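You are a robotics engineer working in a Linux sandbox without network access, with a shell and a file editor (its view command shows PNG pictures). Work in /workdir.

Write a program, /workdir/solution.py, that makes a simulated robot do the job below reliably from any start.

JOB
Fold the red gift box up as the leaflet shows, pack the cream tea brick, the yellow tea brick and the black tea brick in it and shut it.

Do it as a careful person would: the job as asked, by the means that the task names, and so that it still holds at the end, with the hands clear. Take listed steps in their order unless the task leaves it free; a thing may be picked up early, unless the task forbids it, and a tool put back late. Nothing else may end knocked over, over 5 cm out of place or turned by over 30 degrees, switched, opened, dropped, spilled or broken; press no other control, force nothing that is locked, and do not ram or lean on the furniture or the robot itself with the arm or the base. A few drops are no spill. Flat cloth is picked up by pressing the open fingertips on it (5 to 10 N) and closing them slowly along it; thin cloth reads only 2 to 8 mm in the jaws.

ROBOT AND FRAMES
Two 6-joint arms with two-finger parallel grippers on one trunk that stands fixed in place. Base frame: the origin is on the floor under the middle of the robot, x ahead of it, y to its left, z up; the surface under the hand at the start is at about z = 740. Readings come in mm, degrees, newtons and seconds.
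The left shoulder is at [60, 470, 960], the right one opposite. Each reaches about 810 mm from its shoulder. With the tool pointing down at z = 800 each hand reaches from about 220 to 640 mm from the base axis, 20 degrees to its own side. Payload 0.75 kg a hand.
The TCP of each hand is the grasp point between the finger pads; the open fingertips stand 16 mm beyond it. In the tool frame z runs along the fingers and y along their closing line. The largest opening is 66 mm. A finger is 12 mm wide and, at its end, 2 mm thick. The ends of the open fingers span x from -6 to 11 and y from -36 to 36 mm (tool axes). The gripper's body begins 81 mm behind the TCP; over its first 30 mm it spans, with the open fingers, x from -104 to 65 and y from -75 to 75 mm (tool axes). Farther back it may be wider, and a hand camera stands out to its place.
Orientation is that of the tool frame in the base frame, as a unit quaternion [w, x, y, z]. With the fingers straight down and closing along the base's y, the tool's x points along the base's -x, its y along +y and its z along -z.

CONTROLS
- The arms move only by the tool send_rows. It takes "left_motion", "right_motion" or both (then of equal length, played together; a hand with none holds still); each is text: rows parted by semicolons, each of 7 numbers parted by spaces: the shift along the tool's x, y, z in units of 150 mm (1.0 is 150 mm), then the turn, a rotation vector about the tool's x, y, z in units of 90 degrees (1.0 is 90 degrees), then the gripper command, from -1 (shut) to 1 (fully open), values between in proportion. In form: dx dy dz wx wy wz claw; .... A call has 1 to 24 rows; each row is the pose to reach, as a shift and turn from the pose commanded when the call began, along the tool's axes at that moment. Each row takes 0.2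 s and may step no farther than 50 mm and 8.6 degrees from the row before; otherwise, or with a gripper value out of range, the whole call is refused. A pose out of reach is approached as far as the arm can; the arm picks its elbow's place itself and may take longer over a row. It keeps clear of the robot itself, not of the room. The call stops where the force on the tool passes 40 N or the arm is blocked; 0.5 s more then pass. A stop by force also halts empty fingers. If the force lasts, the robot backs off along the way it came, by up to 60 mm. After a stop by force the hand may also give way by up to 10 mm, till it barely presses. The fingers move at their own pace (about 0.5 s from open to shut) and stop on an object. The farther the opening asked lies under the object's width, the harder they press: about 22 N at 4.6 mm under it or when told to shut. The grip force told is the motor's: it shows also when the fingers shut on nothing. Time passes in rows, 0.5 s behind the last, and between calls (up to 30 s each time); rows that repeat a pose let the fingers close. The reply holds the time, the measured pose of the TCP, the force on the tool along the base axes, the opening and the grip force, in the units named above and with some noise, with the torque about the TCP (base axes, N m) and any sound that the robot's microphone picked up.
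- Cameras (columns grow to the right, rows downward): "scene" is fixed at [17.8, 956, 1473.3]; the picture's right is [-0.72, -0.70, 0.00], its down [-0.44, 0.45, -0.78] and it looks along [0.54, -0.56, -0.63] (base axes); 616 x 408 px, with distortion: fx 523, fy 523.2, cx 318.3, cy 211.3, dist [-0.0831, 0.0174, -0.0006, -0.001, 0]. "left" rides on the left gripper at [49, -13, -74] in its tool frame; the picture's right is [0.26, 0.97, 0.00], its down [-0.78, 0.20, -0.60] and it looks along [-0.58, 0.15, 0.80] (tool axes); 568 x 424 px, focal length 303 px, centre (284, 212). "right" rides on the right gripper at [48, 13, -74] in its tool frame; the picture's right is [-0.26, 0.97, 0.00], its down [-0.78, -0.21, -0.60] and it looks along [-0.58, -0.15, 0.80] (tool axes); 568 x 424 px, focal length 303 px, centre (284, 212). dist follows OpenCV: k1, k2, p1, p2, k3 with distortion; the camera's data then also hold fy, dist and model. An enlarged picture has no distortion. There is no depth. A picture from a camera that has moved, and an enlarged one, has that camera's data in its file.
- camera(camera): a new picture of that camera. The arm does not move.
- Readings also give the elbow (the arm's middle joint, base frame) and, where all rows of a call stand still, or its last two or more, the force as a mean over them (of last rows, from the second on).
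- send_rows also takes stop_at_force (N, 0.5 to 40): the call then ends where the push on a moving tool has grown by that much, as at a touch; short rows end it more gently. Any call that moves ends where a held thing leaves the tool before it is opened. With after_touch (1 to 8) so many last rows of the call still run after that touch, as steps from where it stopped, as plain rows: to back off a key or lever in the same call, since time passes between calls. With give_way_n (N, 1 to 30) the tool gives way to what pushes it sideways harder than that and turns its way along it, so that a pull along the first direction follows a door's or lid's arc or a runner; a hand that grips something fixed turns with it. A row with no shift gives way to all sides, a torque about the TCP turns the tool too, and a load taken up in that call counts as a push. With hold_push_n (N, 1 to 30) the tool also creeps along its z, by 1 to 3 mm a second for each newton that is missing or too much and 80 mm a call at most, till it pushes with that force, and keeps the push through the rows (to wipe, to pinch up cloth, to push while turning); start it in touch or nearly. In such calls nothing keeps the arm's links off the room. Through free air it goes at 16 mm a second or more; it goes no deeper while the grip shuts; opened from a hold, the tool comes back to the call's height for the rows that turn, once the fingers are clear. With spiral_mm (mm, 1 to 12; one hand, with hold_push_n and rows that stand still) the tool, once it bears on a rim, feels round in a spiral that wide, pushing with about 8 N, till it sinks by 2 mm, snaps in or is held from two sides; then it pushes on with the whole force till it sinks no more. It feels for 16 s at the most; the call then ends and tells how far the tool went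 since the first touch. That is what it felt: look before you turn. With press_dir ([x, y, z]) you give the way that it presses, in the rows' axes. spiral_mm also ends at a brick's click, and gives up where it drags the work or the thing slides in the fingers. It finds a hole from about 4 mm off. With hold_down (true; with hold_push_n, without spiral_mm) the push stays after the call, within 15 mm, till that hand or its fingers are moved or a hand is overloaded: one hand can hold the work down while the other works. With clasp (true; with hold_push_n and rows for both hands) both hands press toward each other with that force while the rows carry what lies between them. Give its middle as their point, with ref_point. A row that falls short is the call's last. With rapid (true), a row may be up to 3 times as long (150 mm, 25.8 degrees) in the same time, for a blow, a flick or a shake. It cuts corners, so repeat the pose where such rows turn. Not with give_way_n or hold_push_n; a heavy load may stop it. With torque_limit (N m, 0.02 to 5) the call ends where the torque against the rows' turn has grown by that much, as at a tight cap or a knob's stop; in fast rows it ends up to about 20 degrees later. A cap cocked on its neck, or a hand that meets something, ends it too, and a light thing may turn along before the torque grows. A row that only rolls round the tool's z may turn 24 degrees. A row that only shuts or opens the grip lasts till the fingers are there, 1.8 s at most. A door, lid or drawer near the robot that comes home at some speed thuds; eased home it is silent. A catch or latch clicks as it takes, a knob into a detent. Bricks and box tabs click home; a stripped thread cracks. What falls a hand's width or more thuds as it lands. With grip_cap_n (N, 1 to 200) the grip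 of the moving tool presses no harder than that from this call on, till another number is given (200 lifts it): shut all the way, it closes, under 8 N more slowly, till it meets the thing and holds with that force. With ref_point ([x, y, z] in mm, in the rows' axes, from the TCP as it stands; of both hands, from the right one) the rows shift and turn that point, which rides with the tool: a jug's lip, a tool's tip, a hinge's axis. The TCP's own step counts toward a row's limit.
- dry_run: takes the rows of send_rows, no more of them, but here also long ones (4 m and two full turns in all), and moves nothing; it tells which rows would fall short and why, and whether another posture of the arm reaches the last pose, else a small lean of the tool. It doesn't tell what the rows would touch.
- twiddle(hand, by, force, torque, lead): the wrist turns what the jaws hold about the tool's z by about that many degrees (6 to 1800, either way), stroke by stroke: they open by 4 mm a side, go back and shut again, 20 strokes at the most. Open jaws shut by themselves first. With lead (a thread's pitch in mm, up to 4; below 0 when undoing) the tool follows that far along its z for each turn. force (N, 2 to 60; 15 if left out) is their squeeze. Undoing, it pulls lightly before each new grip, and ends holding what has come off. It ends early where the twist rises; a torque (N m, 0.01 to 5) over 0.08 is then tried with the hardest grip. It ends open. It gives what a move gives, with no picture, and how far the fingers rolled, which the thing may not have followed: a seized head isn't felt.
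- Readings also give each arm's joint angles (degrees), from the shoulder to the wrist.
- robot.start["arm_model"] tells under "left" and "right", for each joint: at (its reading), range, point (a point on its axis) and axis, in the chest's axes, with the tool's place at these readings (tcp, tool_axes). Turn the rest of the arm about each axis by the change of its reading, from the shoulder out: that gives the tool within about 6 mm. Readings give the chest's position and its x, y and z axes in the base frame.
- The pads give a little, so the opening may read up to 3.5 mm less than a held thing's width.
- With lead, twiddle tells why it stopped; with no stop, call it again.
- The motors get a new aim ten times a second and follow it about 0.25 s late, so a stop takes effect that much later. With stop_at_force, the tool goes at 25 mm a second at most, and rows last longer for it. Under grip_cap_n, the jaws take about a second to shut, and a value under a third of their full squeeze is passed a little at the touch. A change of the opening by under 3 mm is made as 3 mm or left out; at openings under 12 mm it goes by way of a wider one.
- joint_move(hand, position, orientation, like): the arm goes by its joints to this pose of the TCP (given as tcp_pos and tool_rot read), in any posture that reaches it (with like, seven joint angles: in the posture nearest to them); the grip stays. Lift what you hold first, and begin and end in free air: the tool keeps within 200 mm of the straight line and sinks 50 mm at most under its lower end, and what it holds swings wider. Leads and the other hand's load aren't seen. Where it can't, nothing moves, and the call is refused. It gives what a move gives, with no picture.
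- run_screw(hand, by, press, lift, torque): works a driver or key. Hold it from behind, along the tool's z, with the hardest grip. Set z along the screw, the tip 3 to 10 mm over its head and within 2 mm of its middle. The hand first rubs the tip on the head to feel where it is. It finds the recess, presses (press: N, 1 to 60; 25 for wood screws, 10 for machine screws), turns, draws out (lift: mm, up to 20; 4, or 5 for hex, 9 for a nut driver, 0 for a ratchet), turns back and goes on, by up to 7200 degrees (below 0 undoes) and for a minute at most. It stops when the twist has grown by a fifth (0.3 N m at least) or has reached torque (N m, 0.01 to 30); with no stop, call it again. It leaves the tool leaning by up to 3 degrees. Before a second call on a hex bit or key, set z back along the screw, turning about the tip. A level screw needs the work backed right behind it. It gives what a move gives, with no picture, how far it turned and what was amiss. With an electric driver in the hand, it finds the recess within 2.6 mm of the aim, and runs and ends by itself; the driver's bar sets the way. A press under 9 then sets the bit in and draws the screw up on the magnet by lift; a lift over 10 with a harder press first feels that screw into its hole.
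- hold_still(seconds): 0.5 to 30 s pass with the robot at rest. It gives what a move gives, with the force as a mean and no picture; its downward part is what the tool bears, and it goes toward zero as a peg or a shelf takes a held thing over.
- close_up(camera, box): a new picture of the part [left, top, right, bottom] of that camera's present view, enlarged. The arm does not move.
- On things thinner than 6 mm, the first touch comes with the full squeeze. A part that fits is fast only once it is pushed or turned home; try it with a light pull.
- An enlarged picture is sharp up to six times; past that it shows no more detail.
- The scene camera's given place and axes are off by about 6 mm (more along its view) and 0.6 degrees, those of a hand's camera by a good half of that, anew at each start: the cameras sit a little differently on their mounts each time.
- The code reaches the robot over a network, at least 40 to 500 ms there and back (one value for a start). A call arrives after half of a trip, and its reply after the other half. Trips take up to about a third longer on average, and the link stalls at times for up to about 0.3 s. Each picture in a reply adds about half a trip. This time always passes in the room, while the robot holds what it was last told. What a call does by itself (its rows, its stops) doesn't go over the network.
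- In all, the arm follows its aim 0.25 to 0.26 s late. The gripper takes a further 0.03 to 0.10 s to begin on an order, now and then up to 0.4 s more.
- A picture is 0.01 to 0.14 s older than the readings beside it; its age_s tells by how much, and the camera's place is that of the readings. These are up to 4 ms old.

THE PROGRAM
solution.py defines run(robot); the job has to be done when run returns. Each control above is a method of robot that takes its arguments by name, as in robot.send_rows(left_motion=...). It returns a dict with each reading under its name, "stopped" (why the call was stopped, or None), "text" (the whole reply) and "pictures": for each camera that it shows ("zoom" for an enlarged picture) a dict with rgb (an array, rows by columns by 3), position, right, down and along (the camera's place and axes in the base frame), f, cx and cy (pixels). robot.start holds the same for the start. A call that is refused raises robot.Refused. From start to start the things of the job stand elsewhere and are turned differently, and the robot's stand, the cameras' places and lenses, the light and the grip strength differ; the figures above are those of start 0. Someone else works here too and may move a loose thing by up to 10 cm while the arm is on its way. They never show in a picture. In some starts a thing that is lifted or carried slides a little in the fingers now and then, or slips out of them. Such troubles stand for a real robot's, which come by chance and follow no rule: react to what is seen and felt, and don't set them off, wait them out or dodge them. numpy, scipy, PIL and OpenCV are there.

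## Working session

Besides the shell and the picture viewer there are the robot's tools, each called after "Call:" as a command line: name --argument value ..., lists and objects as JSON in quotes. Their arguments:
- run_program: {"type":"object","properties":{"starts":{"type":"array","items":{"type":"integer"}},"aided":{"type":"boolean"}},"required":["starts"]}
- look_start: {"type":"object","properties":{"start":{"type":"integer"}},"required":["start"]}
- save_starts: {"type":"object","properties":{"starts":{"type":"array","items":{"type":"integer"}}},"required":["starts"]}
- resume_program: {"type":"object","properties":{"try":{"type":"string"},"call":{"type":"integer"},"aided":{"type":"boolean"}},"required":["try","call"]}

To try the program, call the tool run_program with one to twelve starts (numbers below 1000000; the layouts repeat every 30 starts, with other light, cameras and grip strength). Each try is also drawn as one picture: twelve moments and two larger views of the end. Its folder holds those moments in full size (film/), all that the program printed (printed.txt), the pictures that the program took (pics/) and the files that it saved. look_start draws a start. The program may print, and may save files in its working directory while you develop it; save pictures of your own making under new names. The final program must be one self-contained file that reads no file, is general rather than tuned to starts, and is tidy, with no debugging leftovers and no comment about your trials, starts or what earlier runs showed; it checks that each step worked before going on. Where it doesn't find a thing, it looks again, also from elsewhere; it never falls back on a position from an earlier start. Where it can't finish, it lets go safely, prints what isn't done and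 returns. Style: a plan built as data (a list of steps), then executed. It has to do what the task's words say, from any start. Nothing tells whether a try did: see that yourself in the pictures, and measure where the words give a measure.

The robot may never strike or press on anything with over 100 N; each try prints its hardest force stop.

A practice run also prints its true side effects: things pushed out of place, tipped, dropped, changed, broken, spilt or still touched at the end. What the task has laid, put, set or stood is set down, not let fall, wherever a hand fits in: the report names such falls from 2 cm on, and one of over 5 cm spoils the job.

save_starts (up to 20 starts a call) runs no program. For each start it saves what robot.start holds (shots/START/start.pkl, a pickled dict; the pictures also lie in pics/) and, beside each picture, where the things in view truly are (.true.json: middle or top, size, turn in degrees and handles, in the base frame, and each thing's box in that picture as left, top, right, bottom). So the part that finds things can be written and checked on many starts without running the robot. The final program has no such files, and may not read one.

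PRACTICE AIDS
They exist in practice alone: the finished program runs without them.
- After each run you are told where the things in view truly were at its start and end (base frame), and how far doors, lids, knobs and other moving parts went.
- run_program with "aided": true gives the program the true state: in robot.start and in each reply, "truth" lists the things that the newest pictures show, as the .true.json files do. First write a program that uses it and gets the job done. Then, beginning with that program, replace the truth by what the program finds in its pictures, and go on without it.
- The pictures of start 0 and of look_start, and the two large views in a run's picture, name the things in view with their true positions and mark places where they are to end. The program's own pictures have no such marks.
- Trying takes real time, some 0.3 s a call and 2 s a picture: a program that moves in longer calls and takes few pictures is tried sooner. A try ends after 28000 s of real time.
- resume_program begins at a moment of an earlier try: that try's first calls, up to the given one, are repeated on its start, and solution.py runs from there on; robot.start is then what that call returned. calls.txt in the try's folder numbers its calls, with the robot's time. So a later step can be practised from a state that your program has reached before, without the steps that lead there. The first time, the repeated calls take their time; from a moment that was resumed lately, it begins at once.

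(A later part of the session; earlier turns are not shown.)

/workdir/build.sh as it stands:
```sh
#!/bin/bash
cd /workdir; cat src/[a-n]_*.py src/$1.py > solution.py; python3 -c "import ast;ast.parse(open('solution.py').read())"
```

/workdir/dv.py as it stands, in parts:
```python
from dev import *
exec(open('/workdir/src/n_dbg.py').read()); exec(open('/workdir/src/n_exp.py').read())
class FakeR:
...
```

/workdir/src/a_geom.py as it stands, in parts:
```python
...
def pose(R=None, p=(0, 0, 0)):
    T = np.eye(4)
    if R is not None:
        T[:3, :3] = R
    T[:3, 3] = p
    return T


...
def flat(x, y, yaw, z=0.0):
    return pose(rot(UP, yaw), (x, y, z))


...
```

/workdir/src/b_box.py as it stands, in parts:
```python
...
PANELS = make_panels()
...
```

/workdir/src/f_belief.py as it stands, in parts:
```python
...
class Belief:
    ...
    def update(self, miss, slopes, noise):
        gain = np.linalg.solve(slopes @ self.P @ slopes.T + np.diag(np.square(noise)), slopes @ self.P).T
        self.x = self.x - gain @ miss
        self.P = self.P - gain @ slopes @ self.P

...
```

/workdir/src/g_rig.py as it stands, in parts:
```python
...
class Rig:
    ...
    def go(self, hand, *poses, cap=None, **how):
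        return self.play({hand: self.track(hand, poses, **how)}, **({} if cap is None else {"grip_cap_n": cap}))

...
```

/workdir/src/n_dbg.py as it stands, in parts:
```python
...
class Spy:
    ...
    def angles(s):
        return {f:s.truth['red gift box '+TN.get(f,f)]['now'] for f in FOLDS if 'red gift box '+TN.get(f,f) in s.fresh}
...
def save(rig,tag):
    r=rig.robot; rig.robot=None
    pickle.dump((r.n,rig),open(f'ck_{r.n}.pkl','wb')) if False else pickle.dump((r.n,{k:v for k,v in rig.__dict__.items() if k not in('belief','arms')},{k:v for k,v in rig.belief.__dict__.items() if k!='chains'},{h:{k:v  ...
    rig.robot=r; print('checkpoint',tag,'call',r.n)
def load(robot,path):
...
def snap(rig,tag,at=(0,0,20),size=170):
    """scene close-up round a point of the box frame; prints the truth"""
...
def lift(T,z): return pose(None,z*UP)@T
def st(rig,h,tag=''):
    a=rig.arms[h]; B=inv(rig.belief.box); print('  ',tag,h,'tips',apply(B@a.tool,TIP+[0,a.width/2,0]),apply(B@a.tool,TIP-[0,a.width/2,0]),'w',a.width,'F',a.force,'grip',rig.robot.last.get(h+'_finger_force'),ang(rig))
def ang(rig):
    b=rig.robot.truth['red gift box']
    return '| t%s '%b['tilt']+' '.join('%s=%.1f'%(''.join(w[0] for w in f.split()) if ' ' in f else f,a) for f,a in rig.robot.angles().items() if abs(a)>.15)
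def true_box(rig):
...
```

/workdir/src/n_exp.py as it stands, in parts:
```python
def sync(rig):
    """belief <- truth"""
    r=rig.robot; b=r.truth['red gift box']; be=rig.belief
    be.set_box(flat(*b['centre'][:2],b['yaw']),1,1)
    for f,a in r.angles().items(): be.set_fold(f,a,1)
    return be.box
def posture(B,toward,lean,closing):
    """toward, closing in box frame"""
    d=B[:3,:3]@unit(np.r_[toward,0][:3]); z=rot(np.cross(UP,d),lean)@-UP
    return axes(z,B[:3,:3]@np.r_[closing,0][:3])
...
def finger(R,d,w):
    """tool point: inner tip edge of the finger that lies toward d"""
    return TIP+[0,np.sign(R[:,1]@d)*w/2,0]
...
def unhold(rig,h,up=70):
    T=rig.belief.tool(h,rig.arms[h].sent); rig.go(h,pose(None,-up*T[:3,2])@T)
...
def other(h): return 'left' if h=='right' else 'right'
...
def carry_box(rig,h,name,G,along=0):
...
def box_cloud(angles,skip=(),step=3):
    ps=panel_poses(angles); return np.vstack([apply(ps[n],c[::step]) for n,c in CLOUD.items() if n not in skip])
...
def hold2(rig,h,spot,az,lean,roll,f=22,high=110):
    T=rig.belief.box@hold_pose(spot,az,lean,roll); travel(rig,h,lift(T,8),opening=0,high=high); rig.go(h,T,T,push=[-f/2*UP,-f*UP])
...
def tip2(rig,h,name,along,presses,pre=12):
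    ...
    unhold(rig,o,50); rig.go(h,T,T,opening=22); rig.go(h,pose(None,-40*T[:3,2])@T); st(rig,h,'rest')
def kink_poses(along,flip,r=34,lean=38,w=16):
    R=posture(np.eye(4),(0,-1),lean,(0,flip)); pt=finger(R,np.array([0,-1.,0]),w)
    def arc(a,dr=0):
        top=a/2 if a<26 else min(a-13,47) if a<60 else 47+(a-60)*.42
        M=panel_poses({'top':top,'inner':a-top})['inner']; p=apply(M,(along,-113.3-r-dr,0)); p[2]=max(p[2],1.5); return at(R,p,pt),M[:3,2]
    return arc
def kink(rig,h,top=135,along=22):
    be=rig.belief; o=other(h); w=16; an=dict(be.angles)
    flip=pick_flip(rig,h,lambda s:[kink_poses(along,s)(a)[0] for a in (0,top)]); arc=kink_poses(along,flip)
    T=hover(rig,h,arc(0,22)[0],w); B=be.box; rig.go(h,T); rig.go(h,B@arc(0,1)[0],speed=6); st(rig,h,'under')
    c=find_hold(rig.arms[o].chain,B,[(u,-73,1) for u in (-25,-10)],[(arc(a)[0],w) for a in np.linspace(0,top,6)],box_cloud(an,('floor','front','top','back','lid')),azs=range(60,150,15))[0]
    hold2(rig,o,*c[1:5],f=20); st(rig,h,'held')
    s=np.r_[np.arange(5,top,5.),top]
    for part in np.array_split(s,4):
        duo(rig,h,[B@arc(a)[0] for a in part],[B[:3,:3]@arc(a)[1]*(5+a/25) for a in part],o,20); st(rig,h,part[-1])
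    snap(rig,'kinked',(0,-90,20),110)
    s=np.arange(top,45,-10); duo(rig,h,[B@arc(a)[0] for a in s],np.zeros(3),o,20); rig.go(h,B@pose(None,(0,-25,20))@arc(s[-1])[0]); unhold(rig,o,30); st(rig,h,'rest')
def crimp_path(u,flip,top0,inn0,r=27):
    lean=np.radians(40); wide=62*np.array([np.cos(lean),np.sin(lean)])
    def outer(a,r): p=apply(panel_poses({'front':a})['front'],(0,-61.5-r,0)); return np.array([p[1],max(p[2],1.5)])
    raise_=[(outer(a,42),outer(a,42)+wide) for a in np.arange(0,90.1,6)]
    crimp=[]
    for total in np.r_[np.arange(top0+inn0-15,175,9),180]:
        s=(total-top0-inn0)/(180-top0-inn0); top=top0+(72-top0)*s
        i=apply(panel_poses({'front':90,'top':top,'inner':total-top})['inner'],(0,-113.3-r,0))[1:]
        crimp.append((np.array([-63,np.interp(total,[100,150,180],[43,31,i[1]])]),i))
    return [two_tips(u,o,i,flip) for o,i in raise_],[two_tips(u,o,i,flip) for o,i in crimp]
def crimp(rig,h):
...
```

View /workdir/tmp/a.png

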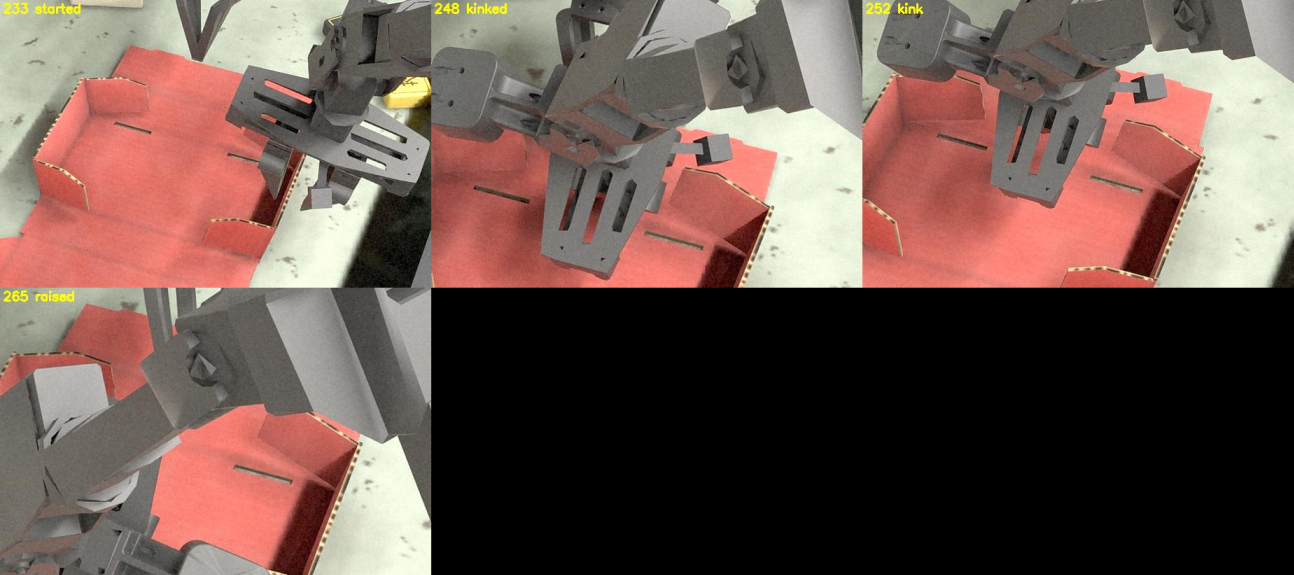

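```bash
cd /workdir && python3 - <<'EOF'
s=open('/workdir/src/n_exp.py').read()
s=s.replace("""def kink_poses(along,flip,r=34,lean=38,w=16):
    R=posture(np.eye(4),(0,-1),lean,(0,flip)); pt=finger(R,np.array([0,-1.,0]),w)
    def arc(a,dr=0):
""","""def kw(a): return float(np.interp(a,[30,80],[40,16]))
def kink_poses(along,flip,r=34,lean=38):
    R=posture(np.eye(4),(0,-1),lean,(0,flip))
    def arc(a,dr=0):
        pt=finger(R,np.array([0,-1.,0]),kw(a))
""")
s=s.replace("be=rig.belief; o=other(h); w=16; an=dict(be.angles)","be=rig.belief; o=other(h); w=40; an=dict(be.angles)")
s=s.replace("[(arc(a)[0],w) for a in np.linspace(0,top,6)]","[(arc(a)[0],kw(a)) for a in np.linspace(0,top,6)]")
s=s.replace("*(5+a/25) for a in part],o,20)","*(5+a/25) for a in part],o,20,opening=[kw(a) for a in part])")
s=s.replace("np.zeros(3),o,20); rig.go(h,B@pose(None,(0,-25,20))","np.zeros(3),o,20,opening=[kw(a) for a in s]); rig.go(h,B@pose(None,(0,-25,20))")
s=s.replace("np.arange(top0+inn0-15,175,9)","np.arange(top0+inn0-6,175,9)")
s=s.replace("""def st(rig,h""","""def st(rig,h""")
open('/workdir/src/n_exp.py','w').write(s)
s=open('/workdir/src/n_dbg.py').read()
s=s.replace("""    return '| t%s '%b['tilt']+' '.join('%s=%.1f'%(''.join(w[0] for w in f.split()) if ' ' in f else f,a) for f,a in rig.robot.angles().items() if abs(a)>.15)""",
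"""    now=rig.robot.angles(); old=LASTANG.copy(); LASTANG.update({f:a for f,a in now.items() if abs(a-old.get(f,0))>.9})
    return '| %s t%s '%([int(c) for c in b['centre'][:2]],b['tilt'])+' '.join('%s=%.0f'%(''.join(w[0] for w in f.split()) if ' ' in f else f,a) for f,a in now.items() if abs(a-old.get(f,0))>.9)
LASTANG={}""")
s=s.replace("""'w',a.width,'F',a.force,'grip',rig.robot.last.get(h+'_finger_force')""","""'w',a.width,'F',a.force.round(),'g',rig.robot.last.get(h+'_finger_force')""")
s=s.replace("print('  ',tag,h,'tips',","print(' ',tag,h[0],")
open('/workdir/src/n_dbg.py','w').write(s)
EOF
cat > src/x_2.py <<'EOF'
def run(robot):
    rig=load(robot,'028_start12/ck_215.pkl'); be=rig.belief
    snap(rig,'pre',(0,0,0),200); B=sync(rig); unhold(rig,'left',90)
    tip2(rig,'left','left side',-35 if PANELS['left side'].axis[1]<0 else 35,[('front',32,(20,-76,1),-90)]); snap(rig,'started',(0,-60,0),200); sync(rig)
    kink(rig,'right'); snap(rig,'kink',(0,-60,0),150); sync(rig)
    if be.angles['top']+be.angles['inner']<40: return
    carry_box(rig,'left','left side',flat(405,25,0,be.table)); snap(rig,'moved',(0,-60,0),150); sync(rig)
    save(rig,'kinked')
    crimp(rig,'right')
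EOF
./build.sh x_2
```

```text
(no output)
```

Call:
resume_program --try "028_start12" --call 215 --aided true

```text
start 12: the program ran to its end; ended at 417 s after 37 calls; force stops 0; side effects: none; picture: runs/032_start12/film.png
truly, at the start (base frame, mm): red gift box middle [406.0, 112.0, 741.0], turned 31.0 degrees; tea brick middle [551.0, -61.0, 749.0], turned 58.0 degrees; red gift box inside top [405.0, 113.0, 743.0], turned 31.0 degrees; tea brick middle [279.0, -153.0, 749.0], turned 10.0 degrees; tea brick middle [368.0, -188.0, 749.0], turned 105.0 degrees; red gift box back wall middle [363.0, 185.0, 741.0], turned to -0.0 degrees (shut 90.0, open 0.0); red gift box left back ear middle [257.0, 121.0, 741.0], turned to 0.0 degrees (shut 90.0, open 0.0); red gift box left side middle [299.0, 49.0, 741.0], turned to 0.0 degrees (shut 90.0, open 0.0); red gift box lid middle [323.0, 253.0, 741.0], turned to -0.0 degrees (shut 90.0, open 0.0); red gift box left lid wing middle [224.0, 197.0, 741.0], turned to 0.0 degrees (shut 90.0, open 0.0); red gift box left front ear middle [343.0, -26.0, 741.0], turned to -0.0 degrees (shut 90.0, open 0.0); red gift box front wall middle [449.0, 39.0, 741.0], turned to -0.0 degrees (shut 90.0, open 0.0); red gift box lid flap middle [285.0, 317.0, 741.0], turned to 0.0 degrees (shut 90.0, open 0.0); red gift box right back ear middle [470.0, 247.0, 741.0], turned to 0.0 degrees (shut 90.0, open 0.0); red gift box right lid wing middle [419.0, 313.0, 741.0], turned to 0.0 degrees (shut 90.0, open 0.0); red gift box wall top middle [462.0, 17.0, 741.0], turned to -0.0 degrees (shut 90.0, open 0.0)
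truly, at the end (base frame, mm): red gift box middle [411.0, 68.0, 742.0], turned 2.0 degrees; tea brick middle [573.0, -171.0, 749.0], turned 110.0 degrees; red gift box inside top [411.0, 70.0, 743.0], turned 2.0 degrees; tea brick middle [256.0, -159.0, 749.0], turned 30.0 degrees; tea brick middle [307.0, -217.0, 749.0], turned 138.0 degrees; red gift box front wall middle [414.0, -16.0, 745.0], turned to 8.9 degrees (shut 90.0, open 0.0); red gift box left front ear middle [334.0, 1.0, 769.0], turned to 76.0 degrees (shut 90.0, open 0.0); red gift box inner wall middle [416.0, -66.0, 756.0], turned to 0.6 degrees (shut 90.0, open 0.0); red gift box wall top middle [415.0, -41.0, 749.0], turned to 7.1 degrees (shut 90.0, open 0.0); red gift box left side middle [305.0, 65.0, 764.0], turned to 77.9 degrees (shut 90.0, open 0.0); red gift box right front ear middle [491.0, 5.0, 768.0], turned to 75.9 degrees (shut 90.0, open 0.0); red gift box left back ear middle [327.0, 130.0, 769.0], turned to 77.0 degrees (shut 90.0, open 0.0); red gift box right side middle [516.0, 71.0, 764.0], turned to 80.8 degrees (shut 90.0, open 0.0); red gift box back wall middle [409.0, 152.0, 742.0], turned to -0.4 degrees (shut 90.0, open 0.0); red gift box right back ear middle [490.0, 135.0, 768.0], turned to 76.2 degrees (shut 90.0, open 0.0); red gift box lid middle [406.0, 231.0, 742.0], turned to 0.1 degrees (shut 90.0, open 0.0)
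truly, parts that move: red gift box back wall turns from 90 (shut) to 0 (open) degrees: -0 at the start, -0.7 to 0.4 on the way, -0.4 at the end; red gift box left back ear turns from 90 (shut) to 0 (open) degrees: 0 at the start, 0 to 77 on the way, 77 at the end; red gift box left side turns from 90 (shut) to 0 (open) degrees: 0 at the start, 0 to 78.2 on the way, 77.9 at the end; red gift box lid turns from 90 (shut) to 0 (open) degrees: -0 at the start, -0 to 0.2 on the way, 0.1 at the end; red gift box left lid wing turns from 90 (shut) to 0 (open) degrees: 0 at the start, 0 to 0.1 on the way, 0.1 at the end; red gift box left front ear turns from 90 (shut) to 0 (open) degrees: -0 at the start, -0 to 76.5 on the way, 76 at the end; red gift box front wall turns from 90 (shut) to 0 (open) degrees: -0 at the start, -0 to 32.1 on the way, 8.9 at the end; red gift box lid flap turns from 90 (shut) to 0 (open) degrees: 0 at the start, 0 to 0 on the way, 0 at the end
[216 360s] pre box [410, 60, 741] 0 tilt 0 rs=80 rfe=76 rbe=76 ls=78 lfe=76 lbe=77
   look left 61 96 shift [ 0.  -2.1  0.5]
hold ((20, -76, 1), -90, 25, 180, 48, 12, 19, 57)
  tipped l [-104.1    6.8   75.3] [-105.8    7.    74.9] w 1.8 F [-4. 14. -1.] g 33.3 | [411, 56] t32 front=32 rs=81 rfe=76 rbe=76 ls=77 lfe=76 lbe=77
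  rest l [-104.8   43.3   67.8] [-126.2   42.3   63.5] w 21.9 F [ 5. -8. -5.] g 0.0 | [411, 66] t0 front=7 ls=78
[233 388s] started box [411, 66, 742] 2 tilt 0 front=7 rs=80 rfe=75 ls=77 lfe=76 lbe=77
   look right 60 86 shift [ 0.5 -1.7 -1.1]
  under r [  20.6 -116.5   25.2] [  20.7 -147.9    0.5] w 39.9 F [-10.  -9.   6.] g 0.1 | [411, 66] t0 
hold ((-25, -73, 1), 90, 35, 0, 17, 13, 21, 37)
  held r [  21.3 -114.7   25.5] [  21.5 -146.3    0.7] w 40.2 F [-5. -5.  4.] g 0.1 | [411, 66] t0 front=6 top=3 inner=2
  35.0 r [  22.4 -110.6   47.4] [  22.6 -140.2   23.8] w 37.8 F [-1. -3. -9.] g 1.9 | [412, 65] t0 front=13 top=11 inner=9
  70.0 r [  23.4 -109.2   51.3] [  23.4 -126.4   37.8] w 21.9 F [-12. -16.   3.] g 3.0 | [412, 64] t0 front=20 top=20 inner=13
  105.0 r [  26.3 -100.3   43. ] [  26.2 -114.4   32.3] w 17.7 F [-10. -22.   4.] g 5.1 | [412, 63] t0 front=28 top=21 inner=8
  135.0 r [ 24.2 -85.   25.3] [ 24.1 -99.   15. ] w 17.4 F [-10. -20.   2.] g 3.9 | [412, 63] t0 front=31 top=14 inner=4
[248 412s] kinked box [412, 63, 742] 4 tilt 0 front=30 top=14 inner=3 rs=80 rfe=75 rbe=76 ls=77 lfe=76 lbe=77
  rest r [  21.5 -133.9   70.5] [  21.7 -155.9   53.2] w 27.9 F [10.  8. -6.] g 0.1 | [411, 68] t0 front=9 top=7 inner=1
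[252 417s] kink box [411, 68, 742] 2 tilt 0 front=8 top=7 inner=0 rs=80 rfe=75 rbe=76 ls=77 lfe=76 lbe=77
```

```bash
cd /workdir && python3 - <<'EOF'
s=open('/workdir/src/n_exp.py').read()
s=s.replace("def kink(rig,h,top=135,along=22):","def kink(rig,h,top=128,along=22,at_v=-89):")
s=s.replace("""[(u,-73,1) for u in (-25,-10)],[(arc(a)[0],kw(a)) for a in np.linspace(0,top,6)],box_cloud(an,('floor','front','top','back','lid')),azs=range(60,150,15))[0]
    hold2(rig,o,*c[1:5],f=20)""","""[(u,at_v,1) for u in (-25,-10)],[(arc(a)[0],kw(a)) for a in np.linspace(0,top,6)],box_cloud(dict(an,front=0,top=.58*top,inner=.42*top),('floor','front','top','back','lid')),azs=range(60,150,15),leans=(35,42,48))[0]
    hold2(rig,o,*c[1:5],f=23)""")
s=s.replace("*(5+a/25) for a in part],o,20,","*(6+a/25) for a in part],o,25,")
s=s.replace("st(rig,h,part[-1])\n    snap(rig,'kinked'","st(rig,h,part[-1]); st(rig,o)\n    snap(rig,'kinked'")
open('/workdir/src/n_exp.py','w').write(s)
EOF
sed -i "s/^    kink(rig,'right')/    save(rig,'started'); kink(rig,'right')/" src/x_2.py; ./build.sh x_2
```

```text
(no output)
```

Call:
resume_program --try "028_start12" --call 215 --aided true

```text
start 12: the program crashed; ended at 462 s after 65 calls; force stops 0; side effects: brick box is still touched; brick box inner is still touched; picture: runs/033_start12/film.png
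truly, at the start (base frame, mm): red gift box middle [406.0, 112.0, 741.0], turned 31.0 degrees; tea brick middle [551.0, -61.0, 749.0], turned 58.0 degrees; red gift box inside top [405.0, 113.0, 743.0], turned 31.0 degrees; tea brick middle [279.0, -153.0, 749.0], turned 10.0 degrees; tea brick middle [368.0, -188.0, 749.0], turned 105.0 degrees; red gift box back wall middle [363.0, 185.0, 741.0], turned to -0.0 degrees (shut 90.0, open 0.0); red gift box left back ear middle [257.0, 121.0, 741.0], turned to 0.0 degrees (shut 90.0, open 0.0); red gift box left side middle [299.0, 49.0, 741.0], turned to 0.0 degrees (shut 90.0, open 0.0); red gift box lid middle [323.0, 253.0, 741.0], turned to -0.0 degrees (shut 90.0, open 0.0); red gift box left lid wing middle [224.0, 197.0, 741.0], turned to 0.0 degrees (shut 90.0, open 0.0); red gift box left front ear middle [343.0, -26.0, 741.0], turned to -0.0 degrees (shut 90.0, open 0.0); red gift box front wall middle [449.0, 39.0, 741.0], turned to -0.0 degrees (shut 90.0, open 0.0); red gift box lid flap middle [285.0, 317.0, 741.0], turned to 0.0 degrees (shut 90.0, open 0.0); red gift box right back ear middle [470.0, 247.0, 741.0], turned to 0.0 degrees (shut 90.0, open 0.0); red gift box right lid wing middle [419.0, 313.0, 741.0], turned to 0.0 degrees (shut 90.0, open 0.0); red gift box wall top middle [462.0, 17.0, 741.0], turned to -0.0 degrees (shut 90.0, open 0.0)
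truly, at the end (base frame, mm): red gift box middle [407.0, 28.0, 741.0], turned 0.0 degrees; tea brick middle [573.0, -171.0, 749.0], turned 110.0 degrees; red gift box inside top [407.0, 30.0, 743.0], turned 0.0 degrees; tea brick middle [256.0, -159.0, 749.0], turned 30.0 degrees; tea brick middle [307.0, -217.0, 749.0], turned 138.0 degrees; red gift box inner wall middle [408.0, -5.0, 783.0], turned to 6.8 degrees (shut 90.0, open 0.0); red gift box wall top middle [408.0, -30.0, 786.0], turned to 91.0 degrees (shut 90.0, open 0.0); red gift box front wall middle [408.0, -33.0, 764.0], turned to 90.4 degrees (shut 90.0, open 0.0); red gift box right back ear middle [485.0, 98.0, 763.0], turned to 64.2 degrees (shut 90.0, open 0.0); red gift box back wall middle [407.0, 112.0, 741.0], turned to 0.0 degrees (shut 90.0, open 0.0); red gift box right side middle [508.0, 29.0, 764.0], turned to 91.7 degrees (shut 90.0, open 0.0); red gift box right front ear middle [482.0, -20.0, 763.0], turned to 108.7 degrees (shut 90.0, open 0.0); red gift box left front ear middle [334.0, -21.0, 763.0], turned to 110.5 degrees (shut 90.0, open 0.0); red gift box left side middle [307.0, 27.0, 764.0], turned to 91.8 degrees (shut 90.0, open 0.0); red gift box left back ear middle [331.0, 91.0, 763.0], turned to 76.9 degrees (shut 90.0, open 0.0); red gift box lid middle [406.0, 191.0, 742.0], turned to -0.0 degrees (shut 90.0, open 0.0)
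truly, parts that move: red gift box back wall turns from 90 (shut) to 0 (open) degrees: -0 at the start, -0.6 to 0.3 on the way, 0 at the end; red gift box left back ear turns from 90 (shut) to 0 (open) degrees: 0 at the start, 0 to 77 on the way, 76.9 at the end; red gift box left side turns from 90 (shut) to 0 (open) degrees: 0 at the start, 0 to 91.8 on the way, 91.8 at the end; red gift box lid turns from 90 (shut) to 0 (open) degrees: -0 at the start, -0 to 0.3 on the way, -0 at the end; red gift box left lid wing turns from 90 (shut) to 0 (open) degrees: 0 at the start, 0 to 0.1 on the way, 0.1 at the end; red gift box left front ear turns from 90 (shut) to 0 (open) degrees: -0 at the start, -0 to 113.1 on the way, 110.5 at the end; red gift box front wall turns from 90 (shut) to 0 (open) degrees: -0 at the start, -0 to 93.1 on the way, 90.4 at the end; red gift box lid flap turns from 90 (shut) to 0 (open) degrees: 0 at the start, 0 to 0 on the way, 0 at the end
501
   look left 43 64 shift [ 0.3 -0.4 -0.3]
[263 433s] moved box [404, 28, 742] 1 tilt 0 front=10 top=59 inner=1 rs=80 rfe=76 rbe=76 ls=77 lfe=76 lbe=76
checkpoint kinked call 263
[(40, 37, 28), (34, 37, 30), (27, 37, 28), (20, 36, 26), (13, 35, 23), (6, 35, 19), (2, 34, 16), (1, 32, 13), (4, 30, 10), (7, 28, 7), (10, 25, 3), (13, 22, -3), (14, 18, -7), (11, 14, 4), (0, 9, 15)]
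hold ((40, 30, 1), 80, 25, 90, -4, 0, 21, 40)
   look right 57 99 shift [-0.1  0.2  0.7]
  under r [ -1.1 -56.4  41. ] [  -0.7 -104.     1.1] w 62.1 F [-8. -8.  5.] g 0.1 | [407, 28] t0 front=11 rs=88 rbe=66
  raised r [ -1.2 -16.   81.8] [ -0.9 -64.   41.4] w 62.7 F [-10. -14.   2.] g 2.3 | [407, 28] t0 front=88 top=53 rs=78 rfe=98 rbe=64 ls=75 lfe=101
[276 456s] raised box [407, 28, 741] 1 tilt 0 front=88 top=52 inner=1 rs=78 rfe=98 rbe=64 ls=74 lfe=101 lbe=76
  over r [ -0.7 -32.1  66.5] [ -0.5 -60.8  41.8] w 37.8 F [6. 1. 3.] g 1.5 | [407, 28] t0 front=93 rfe=105 lfe=109
checkpoint over call 277
  crimp r [ -1.6 -29.4  51.6] [ -1.5 -62.7  43.7] w 34.2 F [-14. -20.  10.] g 0.1 | [407, 28] t0 front=92 top=73 inner=9 rs=85 rfe=109 ls=84 lfe=113
  crimp r [ -1.5 -27.7  43.5] [ -1.3 -60.9  45.6] w 33.3 F [-14. -21.  13.] g 8.1 | [407, 28] t0 top=86 rs=91 rfe=111 ls=91
  crimp r [  0.  -33.3  43.6] [  0.1 -54.8  47.6] w 21.9 F [ -8. -12.  15.] g 0.0 | [407, 28] t0 front=90 top=91 inner=7 rfe=109 lfe=110
Traceback (most recent call last):
  File "solution.py", line 1148, in run
    crimp(rig,'right')
    ~~~~~^^^^^^^^^^^^^
  File "solution.py", line 1138, in crimp
    duo(rig,h,[B@c[j][0] for j in part],[7*v-6*UP for j in part],o,24,opening=[c[j][1] for j in part]); st(rig,h,'crimp')
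    ~~~^^^^^^^^^^^^^^^^^^^^^^^^^^^^^^^^^^^^^^^^^^^^^^^^^^^^^^^^^^^^^^^^^^^^^^^^^^^^^^^^^^^^^^^^^^^^^^^
  File "solution.py", line 896, in duo
    tr={h:rig.track(h,poses,opening=opening,push=pushes,speed=999)}
          ~~~~~~~~~^^^^^^^^^^^^^^^^^^^^^^^^^^^^^^^^^^^^^^^^^^^^^^^
  File "solution.py", line 692, in track
    readings += [arm.reading_for(T) for T in part]
                 ~~~~~~~~~~~~~~~^^^
  File "solution.py", line 612, in reading_for
    raise Trouble(f"the {self.hand} hand does not reach {np.round(T[:3, 3])}")
<run_path>.Trouble: the right hand does not reach [408. -22. 781.]
```

```bash
cd /workdir; ls; ls src; wc -l src/*; ls runs/033_start12/ck_*
```

```text
an1.py
an2.py
an3.py
an4.py
an5.py
an6.py
an_g.py
build.sh
dev.py
dv.py
pics
runs
shots
sn.py
solution.py
src
start0
tmp
a_geom.py
b_box.py
c_view.py
d_fit.py
e_arm.py
f_belief.py
g_rig.py
n_dbg.py
n_exp.py
x_1.py
x_2.py
x_calib.py
x_fric.py
   72 src/a_geom.py
   66 src/b_box.py
   55 src/c_view.py
   83 src/d_fit.py
  100 src/e_arm.py
  187 src/f_belief.py
  185 src/g_rig.py
   77 src/n_dbg.py
  314 src/n_exp.py
   25 src/x_1.py
    9 src/x_2.py
   52 src/x_calib.py
   23 src/x_fric.py
 1248 total
runs/033_start12/ck_233.pkl
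runs/033_start12/ck_263.pkl
runs/033_start12/ck_277.pkl
```

```bash
cd /workdir; cat src/a_geom.py src/b_box.py src/c_view.py
```

```text
import numpy as np
import cv2
from scipy import linalg, ndimage
from scipy.spatial.transform import Rotation

UP = np.array([0.0, 0.0, 1.0])


# ---------------------------------------------------------------- rigid poses

def unit(v):
    v = np.asarray(v, float)
    return v / np.linalg.norm(v)


def rot(axis, degrees):
    return cv2.Rodrigues(unit(axis) * np.radians(degrees))[0]


def pose(R=None, p=(0, 0, 0)):
    T = np.eye(4)
    if R is not None:
        T[:3, :3] = R
    T[:3, 3] = p
    return T


def inv(T):
    return pose(T[:3, :3].T, -T[:3, :3].T @ T[:3, 3])


def apply(T, points):
    return np.asarray(points, float) @ T[:3, :3].T + T[:3, 3]


def about(point, axis, degrees):
    """The motion that turns about the line through point along axis."""
    R, point = rot(axis, degrees), np.asarray(point, float)
    return pose(R, point - R @ point)


def twist(x):
    """A small motion from a shift (mm) and a rotation vector (degrees)."""
    return pose(cv2.Rodrigues(np.radians(x[3:6]))[0], x[:3])


def untwist(T):
    return np.r_[T[:3, 3], np.degrees(Rotation.from_matrix(T[:3, :3]).as_rotvec())]


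def blend(A, B, s):
    turn = Rotation.from_matrix(A[:3, :3].T @ B[:3, :3]).as_rotvec()
    return pose(A[:3, :3] @ Rotation.from_rotvec(s * turn).as_matrix(), (1 - s) * A[:3, 3] + s * B[:3, 3])


def axes(z, y):
    """Tool axes with the fingers along z that close, as nearly as may be, along y."""
    z = unit(z)
    x = unit(np.cross(y, z))
    return np.column_stack([x, np.cross(z, x), z])


def flat(x, y, yaw, z=0.0):
    return pose(rot(UP, yaw), (x, y, z))


def yaw_of(T):
    return float(np.degrees(np.arctan2(T[1, 0], T[0, 0])))


def wrap(degrees):
    return (degrees + 180.0) % 360.0 - 180.0


# ---------------------------------------------------------------- the box
# Box frame: origin on the table under the floor's middle, x to the right side, y to the lid.

CARD = 3.0
MID = CARD / 2


class Panel:
    """A flat piece of the blank; it turns upward about its crease, which is its outline's last edge."""

    def __init__(self, parent, outline, creases=()):
        self.parent = parent
        self.outline = np.array(outline, float)
        a, b = self.outline[-1], self.outline[0]
        self.pivot = np.r_[(a + b) / 2, MID]
        along = unit(np.r_[b - a, 0])
        out = np.cross(UP, along)
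        self.out = out * np.sign(out[:2] @ (self.outline.mean(0) - a))
        self.axis = np.cross(self.out, UP)
        self.length = float(((self.outline - a) @ self.out[:2]).max())
        self.creases = set(creases) | {len(outline) - 1}


def both_halves(half):
    return half + [(-x, y) for x, y in reversed(half)]


def make_panels():
    panels = {
        "floor": Panel(None, both_halves([(101.5, -61.5), (101.5, 61.5)]), (0, 1, 2)),
        "front": Panel("floor", both_halves([(102.2, -61.5), (102.2, -106.5)]), (1,)),
        "top": Panel("front", both_halves([(98.6, -106.5), (98.5, -113.3)]), (1,)),
        "inner": Panel("top", both_halves([(98.5, -113.3), (95.7, -156.8), (73, -156.8), (71.3, -159.8),
                                           (40.2, -159.8), (38.5, -156.8)])),
        "back": Panel("floor", both_halves([(101, 61.5), (101, 106.5)]), (1,)),
        "lid": Panel("back", both_halves([(97.3, 106.5), (97.3, 219.5)]), (0, 1, 2)),
        "flap": Panel("lid", both_halves([(91.6, 219.5), (80.5, 255.7)])),
    }
    for name, s in (("right", 1), ("left", -1)):
        def mirrored(points):
            return [(s * x, y) for x, y in points]
        panels[name + " side"] = Panel(
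            "floor", mirrored([(101.5, -58.2), (146, -58.2), (146, 58.2), (101.5, 58.2)]), (0, 2))
        panels[name + " front ear"] = Panel(
            name + " side", mirrored([(104.6, -58.2), (104.6, -117.1), (134.4, -117.1), (144.2, -97.2), (144.2, -58.2)]))
        panels[name + " back ear"] = Panel(
            name + " side", mirrored([(104.6, 58.2), (104.6, 110), (134.4, 110), (144.2, 90.2), (144.2, 58.2)]))
        panels[name + " wing"] = Panel(
            "lid", mirrored([(97.3, 112.6), (102.7, 112.8), (112.4, 119), (121.8, 131), (133.6, 152.3),
                             (133.6, 197.5), (97.3, 212.8)]))
    return panels


PANELS = make_panels()
SLOTS = [np.array([(s * 37.4, -53), (s * 74.2, -53), (s * 74.2, -57.3), (s * 37.4, -57.3)]) for s in (1, -1)]


def panel_poses(angles):
    """For each panel, the motion from its place in the flat blank to its place at these fold angles."""
    poses = {}
    for name, panel in PANELS.items():
        poses[name] = np.eye(4) if panel.parent is None else \
            poses[panel.parent] @ about(panel.pivot, panel.axis, angles.get(name, 0.0))
    return poses


# ---------------------------------------------------------------- pictures

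class View:
    """One picture with its lens; `read` is the camera's pose as the robot gives it."""

    def __init__(self, name, picture):
        self.name = name
        self.rgb = np.asarray(picture["rgb"])[..., :3]
        given = np.column_stack([picture["right"], picture["down"], picture["along"]])
        left, _, right = np.linalg.svd(given)
        self.read = pose(left @ right, picture["position"])
        self.f = np.array([picture["f"], picture.get("fy", picture["f"])], float)
        self.centre = np.array([picture["cx"], picture["cy"]], float) - 0.5
        self.dist = picture.get("dist")
        self.height, self.width = self.rgb.shape[:2]
        self.hidden = np.zeros((self.height, self.width), bool)
        smooth = cv2.GaussianBlur(self.rgb.astype(np.float32), (0, 0), 0.8)
        self.smooth = smooth
        self.redness = smooth[..., 0] - (smooth[..., 1] + smooth[..., 2]) / 2
        self.red_share = self.redness / (smooth[..., 0] + 8)

    def project(self, points):
        """Pixels of points that are given in the camera's frame."""
        xy = points[..., :2] / np.maximum(points[..., 2:], 1.0)
        if self.dist is not None:
            k1, k2, p1, p2, k3 = self.dist
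            x, y = xy[..., 0], xy[..., 1]
            r2 = np.minimum(x * x + y * y, 1.5)
            gain = 1 + r2 * (k1 + r2 * (k2 + r2 * k3))
            xy = np.stack([x * gain + 2 * p1 * x * y + p2 * (r2 + 2 * x * x),
                           y * gain + p1 * (r2 + 2 * y * y) + 2 * p2 * x * y], -1)
        return xy * self.f + self.centre

    def shows(self, pixels, margin=2):
        x, y = pixels[..., 0], pixels[..., 1]
        inside = (x >= margin) & (x < self.width - 1 - margin) & (y >= margin) & (y < self.height - 1 - margin)
        return inside & ~self.hidden[np.clip(y, 0, self.height - 1).astype(int), np.clip(x, 0, self.width - 1).astype(int)]

    @staticmethod
    def sample(image, pixels):
        return ndimage.map_coordinates(image, [pixels[..., 1], pixels[..., 0]], order=1, mode="nearest")

    def hide(self, camera, hulls, margin=5):
        """Marks what these convex bodies cover."""
        mask = np.zeros(self.hidden.shape, np.uint8)
        for hull in hulls:
            seen = apply(inv(camera), hull)
            near, far = seen[seen[:, 2] < 8], seen[seen[:, 2] >= 8]
            cuts = [a + (b - a) * (8 - a[2]) / (b[2] - a[2]) for a in near for b in far]
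            if len(far):
                pixels = np.clip(self.project(np.vstack([far] + cuts)), -20000, 20000)
                cv2.fillConvexPoly(mask, cv2.convexHull(np.int32(pixels)), 1)
        self.hidden |= cv2.dilate(mask, np.ones((2 * margin + 1,) * 2, np.uint8)) > 0
```

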